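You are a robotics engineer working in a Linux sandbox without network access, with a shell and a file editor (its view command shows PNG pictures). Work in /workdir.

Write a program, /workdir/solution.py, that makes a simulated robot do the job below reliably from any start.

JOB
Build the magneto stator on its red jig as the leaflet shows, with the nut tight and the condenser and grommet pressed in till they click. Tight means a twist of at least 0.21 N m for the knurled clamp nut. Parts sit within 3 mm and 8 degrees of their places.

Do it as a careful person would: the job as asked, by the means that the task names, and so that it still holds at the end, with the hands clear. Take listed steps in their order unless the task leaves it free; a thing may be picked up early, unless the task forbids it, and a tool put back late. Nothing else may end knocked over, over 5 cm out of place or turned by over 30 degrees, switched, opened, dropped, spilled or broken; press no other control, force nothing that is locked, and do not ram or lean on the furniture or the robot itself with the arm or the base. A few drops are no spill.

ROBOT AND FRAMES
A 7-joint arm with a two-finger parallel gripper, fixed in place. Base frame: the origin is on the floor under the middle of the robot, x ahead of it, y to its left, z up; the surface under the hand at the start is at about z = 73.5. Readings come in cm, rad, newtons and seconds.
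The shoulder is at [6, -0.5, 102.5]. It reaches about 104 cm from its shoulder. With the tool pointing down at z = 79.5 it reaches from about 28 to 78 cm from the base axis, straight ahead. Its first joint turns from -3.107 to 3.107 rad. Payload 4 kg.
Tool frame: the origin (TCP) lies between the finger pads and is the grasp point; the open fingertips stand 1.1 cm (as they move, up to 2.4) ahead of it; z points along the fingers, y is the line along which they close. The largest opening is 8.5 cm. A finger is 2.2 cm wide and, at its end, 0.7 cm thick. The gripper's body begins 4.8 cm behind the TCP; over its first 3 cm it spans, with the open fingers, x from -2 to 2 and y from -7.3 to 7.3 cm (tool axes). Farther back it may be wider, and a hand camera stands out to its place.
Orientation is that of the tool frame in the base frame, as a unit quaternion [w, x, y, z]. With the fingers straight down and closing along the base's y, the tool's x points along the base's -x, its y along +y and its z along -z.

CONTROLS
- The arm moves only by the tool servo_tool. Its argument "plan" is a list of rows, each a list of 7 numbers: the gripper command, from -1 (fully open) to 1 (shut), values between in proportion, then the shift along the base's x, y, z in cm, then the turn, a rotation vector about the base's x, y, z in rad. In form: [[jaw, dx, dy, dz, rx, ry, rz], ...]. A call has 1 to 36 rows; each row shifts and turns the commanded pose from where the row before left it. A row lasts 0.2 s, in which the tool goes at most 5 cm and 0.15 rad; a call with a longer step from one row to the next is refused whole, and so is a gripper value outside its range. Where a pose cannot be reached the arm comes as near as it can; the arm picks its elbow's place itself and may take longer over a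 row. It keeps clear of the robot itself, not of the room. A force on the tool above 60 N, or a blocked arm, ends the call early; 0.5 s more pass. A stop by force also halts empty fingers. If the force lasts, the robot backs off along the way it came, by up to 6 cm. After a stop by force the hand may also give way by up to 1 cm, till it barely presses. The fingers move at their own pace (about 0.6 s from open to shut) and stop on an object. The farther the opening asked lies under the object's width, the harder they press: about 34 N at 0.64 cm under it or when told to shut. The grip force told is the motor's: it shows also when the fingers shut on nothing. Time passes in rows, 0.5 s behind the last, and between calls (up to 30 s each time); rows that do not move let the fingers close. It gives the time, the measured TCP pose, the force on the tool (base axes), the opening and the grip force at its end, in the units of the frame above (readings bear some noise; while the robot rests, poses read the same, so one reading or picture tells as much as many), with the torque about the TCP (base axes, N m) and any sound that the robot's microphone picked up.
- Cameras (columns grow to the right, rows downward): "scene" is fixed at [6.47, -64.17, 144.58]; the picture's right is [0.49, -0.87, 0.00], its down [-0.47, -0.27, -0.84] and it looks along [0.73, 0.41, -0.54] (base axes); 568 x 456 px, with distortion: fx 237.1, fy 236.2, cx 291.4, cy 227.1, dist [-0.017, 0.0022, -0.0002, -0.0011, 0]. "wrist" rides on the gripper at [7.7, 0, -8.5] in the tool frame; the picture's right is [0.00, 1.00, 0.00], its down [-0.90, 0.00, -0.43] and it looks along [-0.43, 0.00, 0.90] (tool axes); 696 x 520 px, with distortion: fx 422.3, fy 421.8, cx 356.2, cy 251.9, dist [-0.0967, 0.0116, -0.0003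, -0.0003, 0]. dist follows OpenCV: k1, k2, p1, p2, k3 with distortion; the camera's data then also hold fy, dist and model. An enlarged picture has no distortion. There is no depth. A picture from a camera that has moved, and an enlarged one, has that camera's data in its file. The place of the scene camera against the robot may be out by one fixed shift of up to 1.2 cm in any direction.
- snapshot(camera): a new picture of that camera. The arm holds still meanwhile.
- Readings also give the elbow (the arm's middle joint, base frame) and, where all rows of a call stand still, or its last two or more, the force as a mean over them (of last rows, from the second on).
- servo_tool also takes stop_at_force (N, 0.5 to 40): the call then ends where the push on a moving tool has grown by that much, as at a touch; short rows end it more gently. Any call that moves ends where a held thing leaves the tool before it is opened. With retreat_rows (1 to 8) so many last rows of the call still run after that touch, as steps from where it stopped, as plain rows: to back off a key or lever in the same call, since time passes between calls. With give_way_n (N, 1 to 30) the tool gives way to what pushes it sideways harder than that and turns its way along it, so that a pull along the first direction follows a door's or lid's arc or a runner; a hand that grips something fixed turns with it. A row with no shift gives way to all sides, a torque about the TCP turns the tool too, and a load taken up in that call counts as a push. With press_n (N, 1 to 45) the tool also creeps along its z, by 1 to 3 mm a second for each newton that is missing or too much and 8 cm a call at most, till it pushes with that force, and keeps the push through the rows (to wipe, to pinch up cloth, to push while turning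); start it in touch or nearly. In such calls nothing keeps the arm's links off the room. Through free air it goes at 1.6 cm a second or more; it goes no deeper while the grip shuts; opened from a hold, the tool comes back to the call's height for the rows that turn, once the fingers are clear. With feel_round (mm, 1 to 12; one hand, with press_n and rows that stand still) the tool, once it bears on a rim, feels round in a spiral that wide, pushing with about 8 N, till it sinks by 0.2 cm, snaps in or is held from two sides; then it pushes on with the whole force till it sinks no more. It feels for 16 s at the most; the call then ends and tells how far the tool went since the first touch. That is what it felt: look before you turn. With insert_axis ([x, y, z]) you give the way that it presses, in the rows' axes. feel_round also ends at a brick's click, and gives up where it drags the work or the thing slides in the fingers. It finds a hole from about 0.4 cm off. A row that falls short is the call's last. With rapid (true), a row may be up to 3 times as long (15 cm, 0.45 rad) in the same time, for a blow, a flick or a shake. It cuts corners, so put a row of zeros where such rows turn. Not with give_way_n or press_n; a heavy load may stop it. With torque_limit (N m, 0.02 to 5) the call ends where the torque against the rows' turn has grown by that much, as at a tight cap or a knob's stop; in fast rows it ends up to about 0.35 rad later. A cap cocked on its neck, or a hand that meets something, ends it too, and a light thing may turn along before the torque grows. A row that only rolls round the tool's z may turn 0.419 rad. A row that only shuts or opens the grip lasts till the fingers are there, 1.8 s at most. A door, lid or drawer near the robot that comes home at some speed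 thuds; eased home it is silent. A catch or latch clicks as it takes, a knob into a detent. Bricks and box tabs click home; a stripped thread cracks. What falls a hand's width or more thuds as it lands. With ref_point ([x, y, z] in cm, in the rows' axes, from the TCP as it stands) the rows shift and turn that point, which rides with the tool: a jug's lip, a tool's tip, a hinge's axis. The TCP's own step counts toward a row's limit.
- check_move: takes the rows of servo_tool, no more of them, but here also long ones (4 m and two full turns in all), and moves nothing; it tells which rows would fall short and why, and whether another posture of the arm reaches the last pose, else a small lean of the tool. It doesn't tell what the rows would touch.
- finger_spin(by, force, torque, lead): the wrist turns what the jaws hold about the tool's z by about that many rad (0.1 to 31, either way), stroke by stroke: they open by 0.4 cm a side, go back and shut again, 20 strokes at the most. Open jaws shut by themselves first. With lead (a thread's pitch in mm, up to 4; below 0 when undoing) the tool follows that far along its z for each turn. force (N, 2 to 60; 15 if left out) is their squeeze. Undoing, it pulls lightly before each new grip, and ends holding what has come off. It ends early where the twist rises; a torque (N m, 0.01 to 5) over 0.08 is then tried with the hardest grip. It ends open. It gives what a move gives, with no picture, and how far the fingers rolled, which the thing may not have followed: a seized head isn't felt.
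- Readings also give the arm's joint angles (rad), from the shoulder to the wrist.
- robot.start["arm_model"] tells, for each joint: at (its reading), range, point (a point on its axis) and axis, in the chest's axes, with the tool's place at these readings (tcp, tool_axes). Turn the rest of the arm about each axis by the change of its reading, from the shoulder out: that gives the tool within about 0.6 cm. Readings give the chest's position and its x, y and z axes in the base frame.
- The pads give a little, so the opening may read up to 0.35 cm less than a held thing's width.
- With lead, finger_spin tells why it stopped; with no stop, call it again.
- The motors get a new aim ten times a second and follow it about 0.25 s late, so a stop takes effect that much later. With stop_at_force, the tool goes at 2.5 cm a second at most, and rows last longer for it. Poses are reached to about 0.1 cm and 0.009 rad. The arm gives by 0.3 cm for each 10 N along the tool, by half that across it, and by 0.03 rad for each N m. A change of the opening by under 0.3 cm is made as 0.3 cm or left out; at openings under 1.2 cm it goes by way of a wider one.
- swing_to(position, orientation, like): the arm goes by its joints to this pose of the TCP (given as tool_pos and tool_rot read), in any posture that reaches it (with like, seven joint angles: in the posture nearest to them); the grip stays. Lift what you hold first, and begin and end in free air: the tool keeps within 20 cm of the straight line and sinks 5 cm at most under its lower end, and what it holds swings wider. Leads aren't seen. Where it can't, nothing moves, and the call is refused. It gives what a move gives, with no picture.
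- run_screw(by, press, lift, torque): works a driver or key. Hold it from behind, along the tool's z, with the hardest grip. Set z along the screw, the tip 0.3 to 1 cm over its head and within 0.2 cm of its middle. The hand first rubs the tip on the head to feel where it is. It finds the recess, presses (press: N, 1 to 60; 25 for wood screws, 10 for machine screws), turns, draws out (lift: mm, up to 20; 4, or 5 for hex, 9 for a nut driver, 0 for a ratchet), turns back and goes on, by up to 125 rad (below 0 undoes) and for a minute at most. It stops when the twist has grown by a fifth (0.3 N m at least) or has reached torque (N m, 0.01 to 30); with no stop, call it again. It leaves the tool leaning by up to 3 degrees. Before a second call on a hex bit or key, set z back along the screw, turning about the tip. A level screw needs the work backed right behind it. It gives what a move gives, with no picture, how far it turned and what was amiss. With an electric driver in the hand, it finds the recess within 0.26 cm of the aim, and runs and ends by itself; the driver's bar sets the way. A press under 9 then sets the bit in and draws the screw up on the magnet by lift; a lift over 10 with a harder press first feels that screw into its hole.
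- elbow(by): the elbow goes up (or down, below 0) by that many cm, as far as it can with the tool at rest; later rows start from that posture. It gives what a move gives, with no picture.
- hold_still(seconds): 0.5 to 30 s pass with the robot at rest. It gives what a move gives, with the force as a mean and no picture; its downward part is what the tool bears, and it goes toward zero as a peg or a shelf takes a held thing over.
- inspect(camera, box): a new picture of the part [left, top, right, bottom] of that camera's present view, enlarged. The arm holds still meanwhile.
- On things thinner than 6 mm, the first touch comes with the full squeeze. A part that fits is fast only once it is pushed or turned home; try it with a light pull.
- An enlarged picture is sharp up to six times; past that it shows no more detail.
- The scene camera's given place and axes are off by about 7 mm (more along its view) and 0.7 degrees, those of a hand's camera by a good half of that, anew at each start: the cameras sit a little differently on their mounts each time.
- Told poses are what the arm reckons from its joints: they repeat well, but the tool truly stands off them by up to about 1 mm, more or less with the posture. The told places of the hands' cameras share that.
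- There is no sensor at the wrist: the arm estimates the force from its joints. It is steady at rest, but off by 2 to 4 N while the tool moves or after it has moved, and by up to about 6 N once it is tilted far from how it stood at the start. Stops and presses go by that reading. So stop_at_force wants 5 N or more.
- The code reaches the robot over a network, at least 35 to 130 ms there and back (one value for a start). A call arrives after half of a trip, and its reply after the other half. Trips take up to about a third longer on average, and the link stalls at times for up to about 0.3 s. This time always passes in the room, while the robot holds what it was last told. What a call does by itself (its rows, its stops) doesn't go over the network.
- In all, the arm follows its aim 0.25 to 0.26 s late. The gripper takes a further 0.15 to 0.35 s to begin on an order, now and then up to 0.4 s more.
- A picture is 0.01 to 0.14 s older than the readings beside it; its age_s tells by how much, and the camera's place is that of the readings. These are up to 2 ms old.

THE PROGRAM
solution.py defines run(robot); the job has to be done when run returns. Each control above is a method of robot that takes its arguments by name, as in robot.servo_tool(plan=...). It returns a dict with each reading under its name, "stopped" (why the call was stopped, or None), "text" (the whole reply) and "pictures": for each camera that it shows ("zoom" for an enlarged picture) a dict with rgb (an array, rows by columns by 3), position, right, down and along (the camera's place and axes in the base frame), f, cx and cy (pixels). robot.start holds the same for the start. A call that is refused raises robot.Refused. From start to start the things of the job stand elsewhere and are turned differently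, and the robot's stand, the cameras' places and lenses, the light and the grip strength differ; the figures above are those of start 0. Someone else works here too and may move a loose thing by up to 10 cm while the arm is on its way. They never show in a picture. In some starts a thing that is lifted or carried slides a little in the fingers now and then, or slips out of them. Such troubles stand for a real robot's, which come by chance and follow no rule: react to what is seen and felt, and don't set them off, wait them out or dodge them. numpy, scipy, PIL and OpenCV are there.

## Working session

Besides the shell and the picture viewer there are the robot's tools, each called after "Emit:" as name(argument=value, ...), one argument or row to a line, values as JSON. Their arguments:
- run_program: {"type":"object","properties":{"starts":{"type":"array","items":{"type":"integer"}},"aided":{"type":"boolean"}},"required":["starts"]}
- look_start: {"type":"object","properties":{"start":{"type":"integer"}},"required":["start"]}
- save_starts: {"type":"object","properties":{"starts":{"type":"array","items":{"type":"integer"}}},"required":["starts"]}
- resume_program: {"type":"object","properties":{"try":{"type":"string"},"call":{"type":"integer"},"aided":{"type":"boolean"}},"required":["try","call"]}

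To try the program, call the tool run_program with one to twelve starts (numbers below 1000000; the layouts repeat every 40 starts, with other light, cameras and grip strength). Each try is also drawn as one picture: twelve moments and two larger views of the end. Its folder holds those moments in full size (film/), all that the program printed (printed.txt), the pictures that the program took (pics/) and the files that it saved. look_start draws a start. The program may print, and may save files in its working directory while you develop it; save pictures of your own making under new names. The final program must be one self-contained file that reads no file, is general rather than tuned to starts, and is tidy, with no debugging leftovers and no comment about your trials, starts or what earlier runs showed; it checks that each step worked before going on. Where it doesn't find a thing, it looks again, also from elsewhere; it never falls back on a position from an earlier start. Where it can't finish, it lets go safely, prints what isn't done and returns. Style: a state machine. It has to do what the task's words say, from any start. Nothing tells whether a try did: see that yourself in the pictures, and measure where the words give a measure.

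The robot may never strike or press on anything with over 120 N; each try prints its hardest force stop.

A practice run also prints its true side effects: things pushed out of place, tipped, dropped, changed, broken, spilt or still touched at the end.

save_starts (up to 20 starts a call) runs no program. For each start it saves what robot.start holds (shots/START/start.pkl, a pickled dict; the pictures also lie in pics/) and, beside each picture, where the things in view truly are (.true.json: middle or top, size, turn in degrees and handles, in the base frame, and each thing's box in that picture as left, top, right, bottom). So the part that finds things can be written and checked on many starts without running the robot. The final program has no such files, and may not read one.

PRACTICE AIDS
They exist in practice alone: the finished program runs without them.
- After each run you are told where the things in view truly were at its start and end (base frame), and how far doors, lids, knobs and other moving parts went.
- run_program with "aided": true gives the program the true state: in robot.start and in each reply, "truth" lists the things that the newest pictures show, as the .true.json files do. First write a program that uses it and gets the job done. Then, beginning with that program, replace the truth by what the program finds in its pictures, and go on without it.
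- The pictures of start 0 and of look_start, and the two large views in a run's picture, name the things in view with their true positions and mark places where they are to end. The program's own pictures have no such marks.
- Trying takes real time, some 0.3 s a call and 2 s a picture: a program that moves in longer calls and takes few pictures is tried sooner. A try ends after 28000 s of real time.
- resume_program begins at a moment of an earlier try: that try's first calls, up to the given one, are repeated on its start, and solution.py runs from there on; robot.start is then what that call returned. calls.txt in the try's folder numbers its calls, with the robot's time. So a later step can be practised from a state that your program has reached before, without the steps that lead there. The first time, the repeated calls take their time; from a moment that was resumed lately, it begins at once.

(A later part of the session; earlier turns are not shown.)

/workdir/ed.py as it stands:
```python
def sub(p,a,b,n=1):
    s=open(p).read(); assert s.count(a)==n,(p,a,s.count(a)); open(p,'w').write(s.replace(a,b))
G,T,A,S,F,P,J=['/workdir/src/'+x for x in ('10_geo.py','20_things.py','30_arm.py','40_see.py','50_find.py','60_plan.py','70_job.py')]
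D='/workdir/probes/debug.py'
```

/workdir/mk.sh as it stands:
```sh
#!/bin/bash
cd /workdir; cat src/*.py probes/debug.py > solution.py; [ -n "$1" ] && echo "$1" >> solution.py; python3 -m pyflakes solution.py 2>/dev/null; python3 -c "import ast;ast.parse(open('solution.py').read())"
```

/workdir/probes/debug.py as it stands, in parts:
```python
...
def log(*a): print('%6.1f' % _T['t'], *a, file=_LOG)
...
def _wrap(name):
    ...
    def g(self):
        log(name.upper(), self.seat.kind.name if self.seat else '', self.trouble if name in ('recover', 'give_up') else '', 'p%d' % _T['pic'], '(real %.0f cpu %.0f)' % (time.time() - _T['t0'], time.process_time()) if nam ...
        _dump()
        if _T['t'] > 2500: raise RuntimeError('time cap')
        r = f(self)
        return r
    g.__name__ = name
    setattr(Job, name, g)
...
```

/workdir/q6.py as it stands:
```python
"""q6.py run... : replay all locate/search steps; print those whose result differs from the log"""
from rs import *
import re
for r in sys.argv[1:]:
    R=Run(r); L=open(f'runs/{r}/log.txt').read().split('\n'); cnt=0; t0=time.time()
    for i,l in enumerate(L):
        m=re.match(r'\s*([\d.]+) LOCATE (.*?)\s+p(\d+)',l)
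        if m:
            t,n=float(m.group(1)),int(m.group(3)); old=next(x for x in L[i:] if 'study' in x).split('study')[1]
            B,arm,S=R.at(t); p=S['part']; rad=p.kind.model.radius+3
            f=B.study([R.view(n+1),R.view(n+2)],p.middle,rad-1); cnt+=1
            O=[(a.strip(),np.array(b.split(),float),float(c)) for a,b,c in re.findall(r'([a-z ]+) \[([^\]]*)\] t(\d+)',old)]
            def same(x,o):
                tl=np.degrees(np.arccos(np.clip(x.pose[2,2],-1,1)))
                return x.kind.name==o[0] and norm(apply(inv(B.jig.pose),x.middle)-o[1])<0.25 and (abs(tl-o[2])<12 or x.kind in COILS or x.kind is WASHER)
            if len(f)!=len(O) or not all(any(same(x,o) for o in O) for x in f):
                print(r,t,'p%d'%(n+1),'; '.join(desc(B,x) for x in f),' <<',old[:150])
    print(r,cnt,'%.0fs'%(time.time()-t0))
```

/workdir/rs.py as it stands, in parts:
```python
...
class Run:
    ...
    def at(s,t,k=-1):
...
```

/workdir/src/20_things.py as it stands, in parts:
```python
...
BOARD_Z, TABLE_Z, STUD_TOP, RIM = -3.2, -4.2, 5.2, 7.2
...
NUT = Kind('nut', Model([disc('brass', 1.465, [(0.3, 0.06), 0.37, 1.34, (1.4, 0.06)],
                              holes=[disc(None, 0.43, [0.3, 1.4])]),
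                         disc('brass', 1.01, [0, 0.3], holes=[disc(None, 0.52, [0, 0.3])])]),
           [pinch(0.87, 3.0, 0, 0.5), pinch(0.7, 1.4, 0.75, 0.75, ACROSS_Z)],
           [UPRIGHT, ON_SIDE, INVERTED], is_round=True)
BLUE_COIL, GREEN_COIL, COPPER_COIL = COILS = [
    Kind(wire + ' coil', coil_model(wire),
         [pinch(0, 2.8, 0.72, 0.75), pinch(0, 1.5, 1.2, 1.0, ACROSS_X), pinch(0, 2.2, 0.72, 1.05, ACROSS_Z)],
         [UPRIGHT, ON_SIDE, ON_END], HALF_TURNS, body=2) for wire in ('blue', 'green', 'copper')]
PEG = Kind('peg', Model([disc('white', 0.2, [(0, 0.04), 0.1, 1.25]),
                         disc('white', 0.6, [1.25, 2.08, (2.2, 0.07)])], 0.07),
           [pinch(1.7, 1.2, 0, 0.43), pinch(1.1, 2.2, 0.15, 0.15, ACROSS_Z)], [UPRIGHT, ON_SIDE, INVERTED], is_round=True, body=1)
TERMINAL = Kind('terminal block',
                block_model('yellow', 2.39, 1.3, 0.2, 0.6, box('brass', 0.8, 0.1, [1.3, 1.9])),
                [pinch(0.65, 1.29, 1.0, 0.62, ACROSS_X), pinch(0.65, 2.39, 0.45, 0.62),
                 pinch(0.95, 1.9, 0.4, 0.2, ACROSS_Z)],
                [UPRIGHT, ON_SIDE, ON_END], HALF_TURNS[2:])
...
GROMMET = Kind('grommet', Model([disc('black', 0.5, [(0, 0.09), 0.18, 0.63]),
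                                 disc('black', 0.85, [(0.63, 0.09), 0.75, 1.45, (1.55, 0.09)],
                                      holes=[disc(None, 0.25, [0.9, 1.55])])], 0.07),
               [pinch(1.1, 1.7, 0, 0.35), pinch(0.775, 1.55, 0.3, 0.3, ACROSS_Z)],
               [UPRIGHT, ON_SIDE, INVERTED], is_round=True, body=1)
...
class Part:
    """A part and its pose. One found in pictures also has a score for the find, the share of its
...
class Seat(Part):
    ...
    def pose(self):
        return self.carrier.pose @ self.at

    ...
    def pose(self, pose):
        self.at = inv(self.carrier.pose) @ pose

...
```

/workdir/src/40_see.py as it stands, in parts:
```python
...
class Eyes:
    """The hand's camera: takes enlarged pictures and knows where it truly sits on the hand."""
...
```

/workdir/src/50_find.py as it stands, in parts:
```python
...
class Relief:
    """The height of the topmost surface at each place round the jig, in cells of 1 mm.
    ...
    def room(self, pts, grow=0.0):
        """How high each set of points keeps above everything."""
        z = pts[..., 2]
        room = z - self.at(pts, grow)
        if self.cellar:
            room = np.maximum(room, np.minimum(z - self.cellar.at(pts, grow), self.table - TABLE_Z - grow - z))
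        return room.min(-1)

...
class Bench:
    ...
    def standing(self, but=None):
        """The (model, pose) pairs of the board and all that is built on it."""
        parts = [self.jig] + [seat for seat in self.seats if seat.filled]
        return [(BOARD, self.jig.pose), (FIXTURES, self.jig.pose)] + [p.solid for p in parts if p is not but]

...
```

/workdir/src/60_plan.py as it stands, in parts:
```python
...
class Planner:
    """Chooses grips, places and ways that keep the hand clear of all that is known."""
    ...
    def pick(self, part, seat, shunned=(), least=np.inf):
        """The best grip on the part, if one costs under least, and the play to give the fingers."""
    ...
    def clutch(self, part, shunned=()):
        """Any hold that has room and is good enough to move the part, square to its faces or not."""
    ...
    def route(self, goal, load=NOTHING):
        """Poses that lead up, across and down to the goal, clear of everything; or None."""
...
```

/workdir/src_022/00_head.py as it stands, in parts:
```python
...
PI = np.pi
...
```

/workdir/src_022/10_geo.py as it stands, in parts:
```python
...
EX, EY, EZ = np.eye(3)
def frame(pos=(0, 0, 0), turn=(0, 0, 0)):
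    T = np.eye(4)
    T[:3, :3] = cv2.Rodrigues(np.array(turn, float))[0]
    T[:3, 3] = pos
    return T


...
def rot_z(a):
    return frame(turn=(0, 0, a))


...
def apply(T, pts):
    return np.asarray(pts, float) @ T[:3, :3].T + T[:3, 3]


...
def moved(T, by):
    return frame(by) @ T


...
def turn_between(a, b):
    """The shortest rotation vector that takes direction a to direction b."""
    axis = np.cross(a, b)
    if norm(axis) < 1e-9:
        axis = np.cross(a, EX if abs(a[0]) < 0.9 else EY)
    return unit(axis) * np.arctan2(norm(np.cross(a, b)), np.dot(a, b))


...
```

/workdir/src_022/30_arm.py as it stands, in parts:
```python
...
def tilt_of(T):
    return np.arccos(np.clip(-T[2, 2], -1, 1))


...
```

```bash
cd /workdir && cat > q15.py <<'E'
from rs import *
R=Run('022_start19'); B,arm,S=R.at(463.2); J=B.jig.pose
class E_: mount=S['mount']; viewpoint=Eyes.viewpoint
def test(kind,down,x,y,yaw):
    T=rot_z(yaw)@frame(turn=turn_between(np.array(down,float),-EZ))@frame(-kind.model.middle)
    T=moved(T,(x,y,BOARD_Z-apply(T,kind.model.corners)[:,2].min())); p=Part(kind,J@T)
    if Relief(J,B.standing()[:3]).room(apply(p.pose,kind.model.corners))<-0.05: return 'in'
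    B.loose=[p]; pl=Planner(arm,B,p); seat=next(s for s in B.seats if s.kind is kind and not s.filled)
    c=pl.pick(p,seat); w='p'
    if not c: c=pl.clutch(p); w='c'
    if not c: return '--'
    tool=p.pose@c[0].at; arm.asked=c[0].width+2*c[1]
    return w+'%.0f%s'%(np.degrees(tilt_of(tool)),'' if Planner(arm,B).route(moved(tool,-3.2*tool[:3,2])) else '!')
t=time.time()
print(test(GREEN_COIL,-EZ,-7.25,1.3,0.3))
for kind,down,r in ((GREEN_COIL,-EZ,7.3),(GREEN_COIL,EX,7.2),(PEG,EX,6.9),(PEG,EZ,6.3),(TERMINAL,EX,6.9),(GROMMET,EX,6.6),(NUT,-EZ,7.2)):
    if kind is NUT: B.seats[3].filled=False
    print(kind.name,down,[[test(kind,down,r*np.cos(a),r*np.sin(a),a+yaw) for yaw in (0,0.7,PI/2)] for a in (0,PI/2,PI,-PI/2)],'%.0f'%(time.time()-t))
E
python3 q15.py & python3 q6.py 022_start20 022_start6 022_start15 015_start12 | cut -c1-250; wait
```

```text
022_start20 8 15s
022_start6 28 46s
022_start15 38 64s
015_start12 29 42s
c9
green coil [-0. -0. -1.] [['in', 'in', 'in'], ['in', 'in', 'in'], ['p10', '--', 'p10'], ['in', 'in', 'in']] 14
green coil [1. 0. 0.] [['in', 'in', 'in'], ['in', 'in', 'in'], ['p5', 'in', 'p10'], ['in', 'in', 'in']] 19
peg [1. 0. 0.] [['in', 'in', 'in'], ['in', 'in', 'in'], ['p5', 'p60', '--'], ['in', 'in', 'in']] 61
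peg [0. 0. 1.] [['in', 'in', 'in'], ['in', 'in', 'in'], ['--', '--', '--'], ['in', 'in', 'in']] 94
terminal block [1. 0. 0.] [['in', 'in', 'in'], ['in', 'in', 'in'], ['--', 'in', '--'], ['in', 'in', 'in']] 102
grommet [1. 0. 0.] [['in', 'in', 'in'], ['in', 'in', 'in'], ['--', '--', '--'], ['in', 'in', 'in']] 157
nut [-0. -0. -1.] [['in', 'in', 'in'], ['in', 'in', 'in'], ['p10', 'p10', 'p10'], ['in', 'in', 'in']] 178
```

```bash
cd /workdir && python3 - <<'E'
from ed import *
sub(D,"""        r = f(self)
        return r
""","""        try:
            return f(self)
        except (ValueError, cv2.error):
            log('Error', traceback.format_exc()); raise
""")
E
./mk.sh; rm -rf src_023; cp -r src src_023
```

```text
(no output)
```

Emit:
run_program(
  starts=[21,22,23,24,25,26,27,28,29,30],
)

```text
start 21: the program ran to its end; ended at 1191 s after 636 calls; force stops 0; side effects: none; picture: runs/024_start21/film.png
truly, at the start (base frame, cm): stator back plate middle [65.0, 40.5, 75.1], turned -90.0 degrees; six pole core middle [41.3, 32.5, 75.0], turned -180.0 degrees; thick clamp washer middle [51.5, 44.5, 75.5], turned -90.0 degrees; green charge coil middle [66.2, 16.7, 75.6], turned 6.0 degrees; white locking peg middle [37.6, 23.3, 74.1], turned 56.0 degrees; copper lighting coil middle [54.6, 0.3, 75.6], turned 156.0 degrees; white locking peg middle [41.8, 15.3, 74.6], turned 55.0 degrees; copper lighting coil middle [44.7, -9.6, 74.6], turned -168.0 degrees; blue battery coil middle [50.9, -17.1, 74.6], turned -55.0 degrees; copper lighting coil middle [67.8, 12.1, 75.6], turned -74.0 degrees; copper lighting coil middle [48.7, -8.9, 75.6], turned -113.0 degrees; white locking peg middle [66.1, -8.8, 75.6], turned 175.0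 degrees; black pulse pickup middle [73.4, 11.2, 75.3], turned 13.0 degrees; yellow terminal block middle [72.9, 17.1, 75.4], turned 146.0 degrees; knurled clamp nut middle [58.3, 26.8, 75.2], turned -58.0 degrees; silver condenser middle [71.5, -5.2, 75.3], turned 169.0 degrees
truly, at the end (base frame, cm): stator back plate middle [58.0, 17.0, 78.3], turned -90.0 degrees; six pole core middle [58.0, 17.0, 79.9], turned 150.0 degrees; thick clamp washer middle [58.0, 17.0, 81.1], turned -118.0 degrees; green charge coil middle [58.0, 13.6, 79.4], turned -90.0 degrees; white locking peg middle [62.3, 19.4, 79.8], turned -114.0 degrees; copper lighting coil middle [55.1, 18.7, 79.4], turned 150.0 degrees; white locking peg middle [53.8, 19.5, 79.8], turned -132.0 degrees; copper lighting coil middle [61.0, 15.3, 79.4], turned -30.0 degrees; white locking peg middle [58.0, 21.9, 79.8], turned 91.0 degrees; blue battery coil middle [58.0, 20.4, 79.4], turned 90.0 degrees; white locking peg middle [53.8, 14.6, 79.8], turned 5.0 degrees; copper lighting coil middle [61.0, 18.7, 79.4], turned 30.0 degrees; white locking peg middle [62.3, 14.5, 79.8], turned -53.0 degrees; copper lighting coil middle [55.1, 15.4, 79.4], turned 30.0 degrees; white locking peg middle [58.0, 12.1, 79.8], turned 45.0 degrees; black pulse pickup middle [64.2, 17.0, 78.8], turned -90.0 degrees
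The stator is built.
filled 20 sim 1191 real 2093 cpu 121

start 22: the program ran to its end; ended at 1383 s after 747 calls; force stops 0; side effects: none; picture: runs/024_start22/film.png
truly, at the start (base frame, cm): stator back plate middle [70.0, 35.5, 75.1], turned -90.0 degrees; six pole core middle [53.3, 26.0, 75.5], turned 179.0 degrees; thick clamp washer middle [56.5, 39.5, 75.5], turned -90.0 degrees; green charge coil middle [62.0, -0.5, 75.6], turned -61.0 degrees; white locking peg middle [53.6, 16.5, 75.6], turned -19.0 degrees; copper lighting coil middle [46.8, 6.2, 74.6], turned -8.0 degrees; white locking peg middle [50.9, 13.9, 74.6], turned 12.0 degrees; copper lighting coil middle [71.0, -14.8, 75.6], turned -90.0 degrees; white locking peg middle [52.2, 1.1, 75.6], turned 81.0 degrees; blue battery coil middle [65.4, -18.2, 75.6], turned -41.0 degrees; white locking peg middle [73.8, 14.5, 75.6], turned 11.0 degrees; copper lighting coil middle [73.6, -11.1, 75.6], turned 9.0 degrees; copper lighting coil middle [74.8, -22.6, 74.9], turned 19.0 degrees; black pulse pickup middle [74.9, 3.0, 75.3], turned -178.0 degrees; yellow terminal block middle [74.5, -3.4, 75.4], turned 19.0 degrees; knurled clamp nut middle [69.5, 24.4, 75.2], turned 15.0 degrees
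truly, at the end (base frame, cm): stator back plate middle [63.0, 12.0, 78.3], turned -90.0 degrees; six pole core middle [63.0, 12.0, 79.9], turned 150.0 degrees; thick clamp washer middle [63.0, 12.0, 81.1], turned -116.0 degrees; green charge coil middle [63.0, 8.5, 79.4], turned -90.0 degrees; white locking peg middle [58.8, 14.4, 79.8], turned -86.0 degrees; copper lighting coil middle [60.1, 10.3, 79.4], turned 30.0 degrees; white locking peg middle [58.8, 9.5, 79.8], turned -119.0 degrees; copper lighting coil middle [66.0, 10.2, 79.4], turned -30.0 degrees; white locking peg middle [63.0, 7.1, 79.8], turned 36.0 degrees; blue battery coil middle [63.0, 15.4, 79.4], turned -90.0 degrees; white locking peg middle [63.0, 16.9, 79.8], turned 131.0 degrees; copper lighting coil middle [60.1, 13.7, 79.4], turned 150.0 degrees; white locking peg middle [67.2, 9.5, 79.8], turned 61.0 degrees; copper lighting coil middle [66.0, 13.7, 79.4], turned 30.0 degrees; white locking peg middle [67.3, 14.4, 79.8], turned 172.0 degrees; black pulse pickup middle [69.1, 12.0, 78.8], turned 89.0 degrees
The stator is built.
filled 20 sim 1383 real 2368 cpu 147

start 23: the program ran to its end; ended at 1475 s after 811 calls; force stops 0; side effects: none; picture: runs/024_start23/film.png
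truly, at the start (base frame, cm): stator back plate middle [65.0, 10.5, 75.1], turned -90.0 degrees; six pole core middle [45.9, 4.8, 75.4], turned -13.0 degrees; thick clamp washer middle [51.5, 14.5, 75.5], turned -90.0 degrees; green charge coil middle [46.8, -29.9, 75.6], turned 134.0 degrees; copper lighting coil middle [47.2, -15.7, 75.6], turned 135.0 degrees; copper lighting coil middle [56.9, -43.1, 75.6], turned 92.0 degrees; white locking peg middle [60.7, -5.2, 75.6], turned -27.0 degrees; blue battery coil middle [58.4, -47.0, 74.6], turned -20.0 degrees; white locking peg middle [72.4, -24.5, 75.6], turned 107.0 degrees; copper lighting coil middle [69.8, -33.1, 75.6], turned -17.0 degrees; white locking peg middle [48.1, -46.6, 74.6], turned -130.0 degrees; copper lighting coil middle [70.9, -46.3, 75.1], turned -142.0 degrees; white locking peg middle [45.6, -40.5, 74.6], turned 174.0 degrees; black pulse pickup middle [70.6, -28.6, 75.3], turned 60.0 degrees; yellow terminal block middle [71.3, -7.9, 75.4], turned -93.0 degrees; knurled clamp nut middle [59.8, -23.3, 75.2], turned 109.0 degrees
truly, at the end (base frame, cm): stator back plate middle [58.0, -13.0, 78.3], turned -90.0 degrees; six pole core middle [57.9, -13.0, 79.9], turned -30.0 degrees; thick clamp washer middle [57.9, -13.0, 81.1], turned -116.0 degrees; green charge coil middle [57.9, -16.5, 79.4], turned 89.0 degrees; white locking peg middle [53.7, -15.5, 79.8], turned 123.0 degrees; copper lighting coil middle [60.9, -14.8, 79.4], turned 150.0 degrees; white locking peg middle [62.1, -10.6, 79.8], turned -173.0 degrees; copper lighting coil middle [55.0, -14.8, 79.4], turned 30.0 degrees; white locking peg middle [57.9, -8.1, 79.8], turned -93.0 degrees; blue battery coil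 middle [57.9, -9.6, 79.4], turned 90.0 degrees; white locking peg middle [53.7, -10.6, 79.8], turned -42.0 degrees; copper lighting coil middle [55.0, -11.3, 79.4], turned -30.0 degrees; white locking peg middle [62.2, -15.5, 79.8], turned -97.0 degrees; copper lighting coil middle [60.9, -11.3, 79.4], turned -149.0 degrees; white locking peg middle [57.9, -18.0, 79.8], turned 142.0 degrees; black pulse pickup middle [64.1, -13.0, 78.8], turned 91.0 degrees
The stator is built.
filled 20 sim 1475 real 2697 cpu 149

start 24: the program ran to its end; ended at 1561 s after 846 calls; force stops 0; side effects: none; picture: runs/024_start24/film.png
truly, at the start (base frame, cm): stator back plate middle [65.0, 35.5, 75.1], turned -90.0 degrees; six pole core middle [42.0, 27.6, 75.0], turned 135.0 degrees; thick clamp washer middle [51.5, 39.5, 75.5], turned -90.0 degrees; green charge coil middle [42.1, 4.2, 74.6], turned 7.0 degrees; copper lighting coil middle [43.7, 9.3, 74.3], turned -77.0 degrees; white locking peg middle [66.9, 0.8, 75.6], turned 84.0 degrees; copper lighting coil middle [51.8, -19.4, 75.6], turned 55.0 degrees; white locking peg middle [65.7, 15.1, 75.6], turned -141.0 degrees; blue battery coil middle [56.9, -21.1, 74.6], turned -100.0 degrees; white locking peg middle [70.6, 7.5, 75.6], turned -109.0 degrees; copper lighting coil middle [57.0, -7.5, 75.6], turned -90.0 degrees; white locking peg middle [49.7, -8.5, 75.6], turned -23.0 degrees; copper lighting coil middle [70.8, -22.3, 74.3], turned 47.0 degrees; white locking peg middle [47.3, -18.5, 75.6], turned -46.0 degrees; black pulse pickup middle [73.2, 0.6, 75.3], turned 54.0 degrees; yellow terminal block middle [68.0, 22.1, 75.4], turned 114.0 degrees
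truly, at the end (base frame, cm): stator back plate middle [58.0, 12.1, 78.3], turned -89.0 degrees; six pole core middle [57.9, 12.1, 79.9], turned 91.0 degrees; thick clamp washer middle [57.9, 12.1, 81.1], turned -121.0 degrees; green charge coil middle [58.0, 8.7, 79.4], turned 91.0 degrees; white locking peg middle [53.7, 14.5, 79.8], turned -47.0 degrees; copper lighting coil middle [60.9, 13.8, 79.4], turned 31.0 degrees; white locking peg middle [62.2, 14.6, 79.8], turned 152.0 degrees; copper lighting coil middle [60.9, 10.4, 79.4], turned 151.0 degrees; white locking peg middle [57.9, 17.0, 79.8], turned -83.0 degrees; blue battery coil middle [57.9, 15.5, 79.4], turned 91.0 degrees; white locking peg middle [62.2, 9.7, 79.8], turned -3.0 degrees; copper lighting coil middle [55.0, 10.4, 79.4], turned -149.0 degrees; white locking peg middle [53.8, 9.6, 79.8], turned -177.0 degrees; copper lighting coil middle [55.0, 13.8, 79.4], turned 151.0 degrees; white locking peg middle [58.0, 7.2, 79.8], turned 79.0 degrees; black pulse pickup middle [64.0, 12.1, 78.8], turned 91.0 degrees
The stator is built.
filled 20 sim 1561 real 2696 cpu 184

start 25: the program ran to its end; ended at 1212 s after 648 calls; force stops 0; side effects: none; picture: runs/024_start25/film.png
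truly, at the start (base frame, cm): stator back plate middle [65.0, 30.5, 75.1], turned -90.0 degrees; six pole core middle [47.9, 21.8, 75.5], turned -49.0 degrees; thick clamp washer middle [51.5, 34.5, 75.5], turned -90.0 degrees; green charge coil middle [47.0, 8.0, 75.6], turned -85.0 degrees; white locking peg middle [63.8, -0.8, 75.6], turned 153.0 degrees; copper lighting coil middle [50.0, -1.8, 75.6], turned -56.0 degrees; copper lighting coil middle [53.2, -12.9, 75.6], turned 67.0 degrees; white locking peg middle [52.7, -9.2, 75.6], turned 129.0 degrees; blue battery coil middle [65.6, -21.9, 75.6], turned -87.0 degrees; copper lighting coil middle [68.4, -9.5, 75.6], turned -46.0 degrees; white locking peg middle [71.0, -27.0, 74.6], turned 177.0 degrees; copper lighting coil middle [49.2, -18.9, 75.6], turned -49.0 degrees; white locking peg middle [59.1, -25.6, 74.6], turned 12.0 degrees; black pulse pickup middle [72.2, 13.2, 75.3], turned 132.0 degrees; yellow terminal block middle [69.2, 8.3, 75.4], turned 91.0 degrees; knurled clamp nut middle [63.6, 18.8, 75.2], turned 11.0 degrees
truly, at the end (base frame, cm): stator back plate middle [58.0, 7.0, 78.3], turned -90.0 degrees; six pole core middle [58.0, 7.0, 79.9], turned -90.0 degrees; thick clamp washer middle [58.0, 7.1, 81.1], turned -122.0 degrees; green charge coil middle [58.0, 3.6, 79.4], turned -90.0 degrees; white locking peg middle [62.3, 9.4, 79.8], turned 81.0 degrees; copper lighting coil middle [61.0, 8.7, 79.4], turned -150.0 degrees; white locking peg middle [53.8, 9.5, 79.8], turned -84.0 degrees; copper lighting coil middle [55.1, 8.7, 79.4], turned 150.0 degrees; white locking peg middle [62.3, 4.6, 79.8], turned 96.0 degrees; blue battery coil middle [58.1, 10.4, 79.4], turned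 -90.0 degrees; white locking peg middle [58.1, 11.9, 79.8], turned 139.0 degrees; copper lighting coil middle [61.0, 5.3, 79.4], turned -30.0 degrees; white locking peg middle [58.0, 2.1, 79.8], turned -144.0 degrees; copper lighting coil middle [55.1, 5.3, 79.4], turned 30.0 degrees; white locking peg middle [53.8, 4.6, 79.8], turned -95.0 degrees; black pulse pickup middle [64.2, 7.1, 78.8], turned -90.0 degrees
The stator is built.
filled 20 sim 1212 real 2099 cpu 128

start 26: the program ran to its end; ended at 1288 s after 681 calls; force stops 0; side effects: none; picture: runs/024_start26/film.png
truly, at the start (base frame, cm): stator back plate middle [65.0, 25.5, 75.1], turned -90.0 degrees; six pole core middle [48.0, 18.4, 75.5], turned 111.0 degrees; thick clamp washer middle [51.5, 29.5, 75.5], turned -90.0 degrees; green charge coil middle [43.9, -6.5, 74.6], turned 81.0 degrees; white locking peg middle [43.4, -11.7, 74.6], turned -3.0 degrees; copper lighting coil middle [63.7, 13.7, 75.6], turned -55.0 degrees; white locking peg middle [49.3, 2.9, 75.6], turned 36.0 degrees; copper lighting coil middle [55.3, -32.4, 74.6], turned 137.0 degrees; white locking peg middle [44.6, -0.3, 74.6], turned 24.0 degrees; blue battery coil middle [44.5, -19.1, 74.6], turned 176.0 degrees; white locking peg middle [68.7, -17.0, 75.6], turned -44.0 degrees; copper lighting coil middle [72.9, -8.7, 75.6], turned -128.0 degrees; white locking peg middle [60.2, -30.8, 74.6], turned 37.0 degrees; copper lighting coil middle [49.4, -17.0, 75.6], turned -119.0 degrees; white locking peg middle [54.3, -20.4, 75.6], turned -52.0 degrees; black pulse pickup middle [72.2, 4.8, 75.3], turned -52.0 degrees
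truly, at the end (base frame, cm): stator back plate middle [58.0, 2.0, 78.3], turned -90.0 degrees; six pole core middle [58.0, 2.0, 79.9], turned 90.0 degrees; thick clamp washer middle [58.0, 2.0, 81.1], turned -118.0 degrees; green charge coil middle [58.0, -1.4, 79.4], turned 90.0 degrees; white locking peg middle [53.8, -0.5, 79.8], turned -26.0 degrees; copper lighting coil middle [55.1, 3.7, 79.4], turned -30.0 degrees; white locking peg middle [62.3, 4.4, 79.8], turned -102.0 degrees; copper lighting coil middle [61.0, 0.2, 79.4], turned 150.0 degrees; white locking peg middle [53.8, 4.5, 79.8], turned 27.0 degrees; blue battery coil middle [58.0, 5.4, 79.4], turned -90.0 degrees; white locking peg middle [58.0, 6.9, 79.8], turned -179.0 degrees; copper lighting coil middle [61.0, 3.7, 79.4], turned -150.0 degrees; white locking peg middle [62.3, -0.5, 79.8], turned 134.0 degrees; copper lighting coil middle [55.1, 0.3, 79.4], turned -150.0 degrees; white locking peg middle [58.0, -2.9, 79.8], turned -46.0 degrees; black pulse pickup middle [64.1, 2.0, 78.8], turned -90.0 degrees
The stator is built.
filled 20 sim 1288 real 2342 cpu 127

start 27: the program ran to its end; ended at 1517 s after 838 calls; force stops 0; side effects: none; picture: runs/024_start27/film.png
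truly, at the start (base frame, cm): stator back plate middle [65.0, 0.5, 75.1], turned -90.0 degrees; six pole core middle [47.2, -7.2, 75.5], turned 77.0 degrees; thick clamp washer middle [51.5, 4.5, 75.5], turned -90.0 degrees; green charge coil middle [49.1, -18.1, 75.6], turned -154.0 degrees; white locking peg middle [41.9, -22.7, 74.6], turned -170.0 degrees; copper lighting coil middle [44.9, -17.3, 74.6], turned 69.0 degrees; white locking peg middle [51.5, -33.2, 75.6], turned 179.0 degrees; copper lighting coil middle [49.1, -44.3, 75.6], turned 171.0 degrees; white locking peg middle [63.4, -31.3, 75.6], turned -6.0 degrees; blue battery coil middle [50.7, -53.8, 75.6], turned -25.0 degrees; white locking peg middle [76.1, -32.1, 74.1], turned -57.0 degrees; copper lighting coil middle [59.2, -44.3, 75.6], turned -136.0 degrees; white locking peg middle [50.4, -48.9, 75.6], turned -102.0 degrees; copper lighting coil middle [60.5, -56.1, 74.6], turned -90.0 degrees; white locking peg middle [56.5, -54.2, 75.6], turned 55.0 degrees; black pulse pickup middle [71.7, -20.8, 75.3], turned -72.0 degrees
truly, at the end (base frame, cm): stator back plate middle [58.0, -23.0, 78.3], turned -90.0 degrees; six pole core middle [58.0, -23.0, 79.9], turned 90.0 degrees; thick clamp washer middle [58.0, -23.0, 81.1], turned -113.0 degrees; green charge coil middle [58.0, -26.4, 79.4], turned -90.0 degrees; white locking peg middle [53.8, -25.4, 79.8], turned 72.0 degrees; copper lighting coil middle [55.0, -21.3, 79.4], turned -30.0 degrees; white locking peg middle [53.8, -20.5, 79.8], turned -175.0 degrees; copper lighting coil middle [61.0, -21.3, 79.4], turned -150.0 degrees; white locking peg middle [58.0, -18.1, 79.8], turned -25.0 degrees; blue battery coil middle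 [58.1, -19.6, 79.4], turned 90.0 degrees; white locking peg middle [62.3, -20.5, 79.8], turned -14.0 degrees; copper lighting coil middle [61.0, -24.7, 79.4], turned -30.0 degrees; white locking peg middle [58.0, -27.9, 79.8], turned 8.0 degrees; copper lighting coil middle [55.0, -24.7, 79.4], turned -150.0 degrees; white locking peg middle [62.3, -25.5, 79.8], turned 57.0 degrees; black pulse pickup middle [64.2, -23.1, 78.8], turned 90.0 degrees
The stator is built.
filled 20 sim 1517 real 2595 cpu 169

start 28: the program ran to its end; ended at 1379 s after 728 calls; force stops 0; side effects: none; picture: runs/024_start28/film.png
truly, at the start (base frame, cm): stator back plate middle [65.0, 30.5, 75.1], turned -90.0 degrees; six pole core middle [43.2, 22.1, 75.1], turned 103.0 degrees; thick clamp washer middle [51.5, 34.5, 75.5], turned -90.0 degrees; green charge coil middle [42.5, -9.8, 74.6], turned 1.0 degrees; white locking peg middle [56.9, -0.7, 75.6], turned -79.0 degrees; copper lighting coil middle [41.1, -1.4, 74.6], turned -142.0 degrees; white locking peg middle [49.5, -2.5, 75.6], turned -73.0 degrees; copper lighting coil middle [52.9, -12.8, 75.6], turned 145.0 degrees; white locking peg middle [48.4, 13.0, 75.6], turned -99.0 degrees; blue battery coil middle [69.7, -27.3, 74.6], turned 26.0 degrees; white locking peg middle [73.2, 15.0, 75.6], turned 69.0 degrees; copper lighting coil middle [59.3, -16.3, 75.6], turned -3.0 degrees; white locking peg middle [53.1, -27.2, 74.6], turned -153.0 degrees; copper lighting coil middle [44.8, -19.6, 74.3], turned -92.0 degrees; white locking peg middle [51.9, -20.5, 75.6], turned 96.0 degrees; black pulse pickup middle [68.6, 3.9, 75.3], turned 89.0 degrees
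truly, at the end (base frame, cm): stator back plate middle [58.0, 7.0, 78.3], turned -90.0 degrees; six pole core middle [58.0, 7.0, 79.9], turned 90.0 degrees; thick clamp washer middle [58.0, 7.0, 81.1], turned -86.0 degrees; green charge coil middle [58.0, 3.6, 79.4], turned 90.0 degrees; white locking peg middle [62.2, 9.5, 79.8], turned 61.0 degrees; copper lighting coil middle [55.0, 5.3, 79.4], turned -150.0 degrees; white locking peg middle [58.0, 11.9, 79.8], turned 78.0 degrees; copper lighting coil middle [55.0, 8.7, 79.4], turned 150.0 degrees; white locking peg middle [53.7, 9.5, 79.8], turned 55.0 degrees; blue battery coil middle [58.0, 10.4, 79.4], turned 90.0 degrees; white locking peg middle [62.2, 4.6, 79.8], turned -18.0 degrees; copper lighting coil middle [60.9, 5.3, 79.4], turned -30.0 degrees; white locking peg middle [58.0, 2.1, 79.8], turned -169.0 degrees; copper lighting coil middle [61.0, 8.7, 79.4], turned -150.0 degrees; white locking peg middle [53.8, 4.6, 79.8], turned -54.0 degrees; black pulse pickup middle [64.2, 7.0, 78.8], turned 90.0 degrees
The stator is built.
filled 20 sim 1379 real 2410 cpu 157

start 29: the program ran to its end; ended at 774 s after 371 calls; force stops 0; side effects: none; picture: runs/024_start29/film.png
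truly, at the start (base frame, cm): stator back plate middle [65.0, 20.5, 75.1], turned -90.0 degrees; six pole core middle [47.8, 15.0, 75.5], turned 160.0 degrees; thick clamp washer middle [51.5, 24.5, 75.5], turned -90.0 degrees; green charge coil middle [43.8, -4.9, 74.6], turned 24.0 degrees; white locking peg middle [54.7, -20.1, 75.6], turned -78.0 degrees; copper lighting coil middle [47.4, -0.6, 75.6], turned 125.0 degrees; white locking peg middle [46.9, -17.5, 75.6], turned -96.0 degrees; copper lighting coil middle [49.0, -30.0, 75.6], turned -134.0 degrees; white locking peg middle [45.5, -11.8, 74.6], turned -55.0 degrees; blue battery coil middle [55.7, -33.1, 75.6], turned -129.0 degrees; white locking peg middle [72.9, -22.5, 75.6], turned 71.0 degrees; copper lighting coil middle [75.8, -19.3, 74.3], turned -25.0 degrees; white locking peg middle [65.2, -37.2, 74.6], turned -114.0 degrees; copper lighting coil middle [55.9, -24.5, 75.6], turned 3.0 degrees; white locking peg middle [70.8, -32.4, 75.6], turned 54.0 degrees; black pulse pickup middle [71.1, 0.6, 75.3], turned 132.0 degrees
truly, at the end (base frame, cm): stator back plate middle [58.0, -3.0, 78.3], turned -90.0 degrees; six pole core middle [58.0, -3.0, 79.9], turned 150.0 degrees; thick clamp washer middle [51.5, 24.5, 75.5], turned -90.0 degrees; green charge coil middle [43.8, -4.9, 74.6], turned 24.0 degrees; white locking peg middle [54.7, -20.1, 75.6], turned -78.0 degrees; copper lighting coil middle [47.4, -0.6, 75.6], turned 125.0 degrees; white locking peg middle [46.9, -17.5, 75.6], turned -96.0 degrees; copper lighting coil middle [49.0, -30.0, 75.6], turned -134.0 degrees; white locking peg middle [45.5, -11.8, 74.6], turned -55.0 degrees; blue battery coil middle [55.7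, -33.1, 75.6], turned -129.0 degrees; white locking peg middle [72.9, -22.5, 75.6], turned 71.0 degrees; copper lighting coil middle [75.8, -19.3, 74.3], turned -25.0 degrees; white locking peg middle [65.2, -37.2, 74.6], turned -114.0 degrees; copper lighting coil middle [55.9, -24.5, 75.6], turned 3.0 degrees; white locking peg middle [70.8, -32.4, 75.6], turned 54.0 degrees; black pulse pickup middle [71.1, 0.6, 75.3], turned 132.0 degrees
Stopped: too many tries at searching the bench. Not done: core, washer, nut, blue coil, green coil, copper coil, copper coil, copper coil, copper coil, peg, peg, peg, peg, peg, peg, terminal block, pickup, grommet, condenser.
filled 1 sim 774 real 1064 cpu 189

start 30: the program ran to its end; ended at 1418 s after 719 calls; force stops 0; side effects: none; picture: runs/024_start30/film.png
truly, at the start (base frame, cm): stator back plate middle [70.0, 25.5, 75.1], turned -90.0 degrees; six pole core middle [57.8, 16.0, 75.5], turned -90.0 degrees; thick clamp washer middle [56.5, 29.5, 75.5], turned -90.0 degrees; green charge coil middle [49.9, 7.2, 74.6], turned 140.0 degrees; white locking peg middle [53.5, -13.5, 75.6], turned 16.0 degrees; copper lighting coil middle [70.1, -15.8, 75.6], turned -176.0 degrees; white locking peg middle [54.8, 3.4, 75.6], turned -120.0 degrees; copper lighting coil middle [57.0, -33.3, 74.3], turned -5.0 degrees; white locking peg middle [51.9, -9.9, 75.6], turned 132.0 degrees; blue battery coil middle [68.8, -32.5, 74.3], turned 13.0 degrees; white locking peg middle [73.1, -2.3, 75.6], turned 11.0 degrees; copper lighting coil middle [76.2, 5.0, 75.6], turned -168.0 degrees; white locking peg middle [64.1, -29.3, 75.6], turned -7.0 degrees; copper lighting coil middle [75.5,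 -31.9, 74.3], turned -112.0 degrees; white locking peg middle [51.8, -26.0, 75.6], turned 162.0 degrees; black pulse pickup middle [78.4, 14.9, 75.3], turned -66.0 degrees
truly, at the end (base frame, cm): stator back plate middle [63.0, 2.0, 78.3], turned -90.0 degrees; six pole core middle [63.0, 2.0, 79.9], turned -90.0 degrees; thick clamp washer middle [62.9, 2.0, 81.1], turned -114.0 degrees; green charge coil middle [63.1, -1.5, 79.4], turned 90.0 degrees; white locking peg middle [58.7, -0.5, 79.8], turned -123.0 degrees; copper lighting coil middle [66.0, 0.2, 79.4], turned 150.0 degrees; white locking peg middle [67.2, 4.4, 79.8], turned 117.0 degrees; copper lighting coil middle [60.0, 3.7, 79.4], turned -30.0 degrees; white locking peg middle [58.7, 4.4, 79.8], turned -33.0 degrees; blue battery coil middle [63.0, 5.4, 79.4], turned 90.0 degrees; white locking peg middle [63.0, 6.8, 79.8], turned -107.0 degrees; copper lighting coil middle [60.0, 0.3, 79.4], turned 30.0 degrees; white locking peg middle [67.3, -0.5, 79.8], turned -150.0 degrees; copper lighting coil middle [65.9, 3.7, 79.4], turned 30.0 degrees; white locking peg middle [63.0, -3.0, 79.8], turned 125.0 degrees; black pulse pickup middle [69.1, 2.0, 78.8], turned -90.0 degrees
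The stator is built.
filled 20 sim 1418 real 2342 cpu 152
```

```bash
cd /workdir && ls && wc -l src/*.py && ./ev.sh 024_start*  2>&1 | head -60
```

```text
c1.pkl
c1.py
c2.py
c3.py
c4.py
c5.py
c6.py
c7.py
dev.py
ed.py
ev.sh
flt.py
fm.py
g1.py
g2.py
lg.sh
m1.pkl
m1.py
m2.py
m3.py
m4.py
m5.py
m6.py
m7.py
m8.py
mk.sh
mont.py
n1.py
n2.py
n3.py
n4.py
n5.py
n6.py
n7.py
p1.py
p2.py
p3.py
p4.py
pics
probes
prog.py
pv.py
q1.py
q10.py
q11.py
q12.py
q13.py
q14.py
q15.py
q2.py
q3.py
q4.py
q5.py
q6.py
q7.py
q8.py
q9.py
rp.py
rs.py
runs
scene0.pkl
scene1.pkl
scene10.pkl
scene11.pkl
scene12.pkl
scene13.pkl
scene2.pkl
scene3.pkl
scene4.pkl
scene5.pkl
scene6.pkl
scene7.pkl
scene8.pkl
scene9.pkl
shape.py
shots
solution.py
src
src_015
src_022
src_023
st.py
start0
t1.py
t2.py
tab.py
v
xlib.py
    12 src/00_head.py
   233 src/10_geo.py
   307 src/20_things.py
   153 src/30_arm.py
   246 src/40_see.py
   464 src/50_find.py
   239 src/60_plan.py
   544 src/70_job.py
  2198 total
Traceback (most recent call last):
  File "<stdin>", line 4, in <module>
FileNotFoundError: [Errno 2] No such file or directory: '/workdir/runs/024_start*/log.txt'
```

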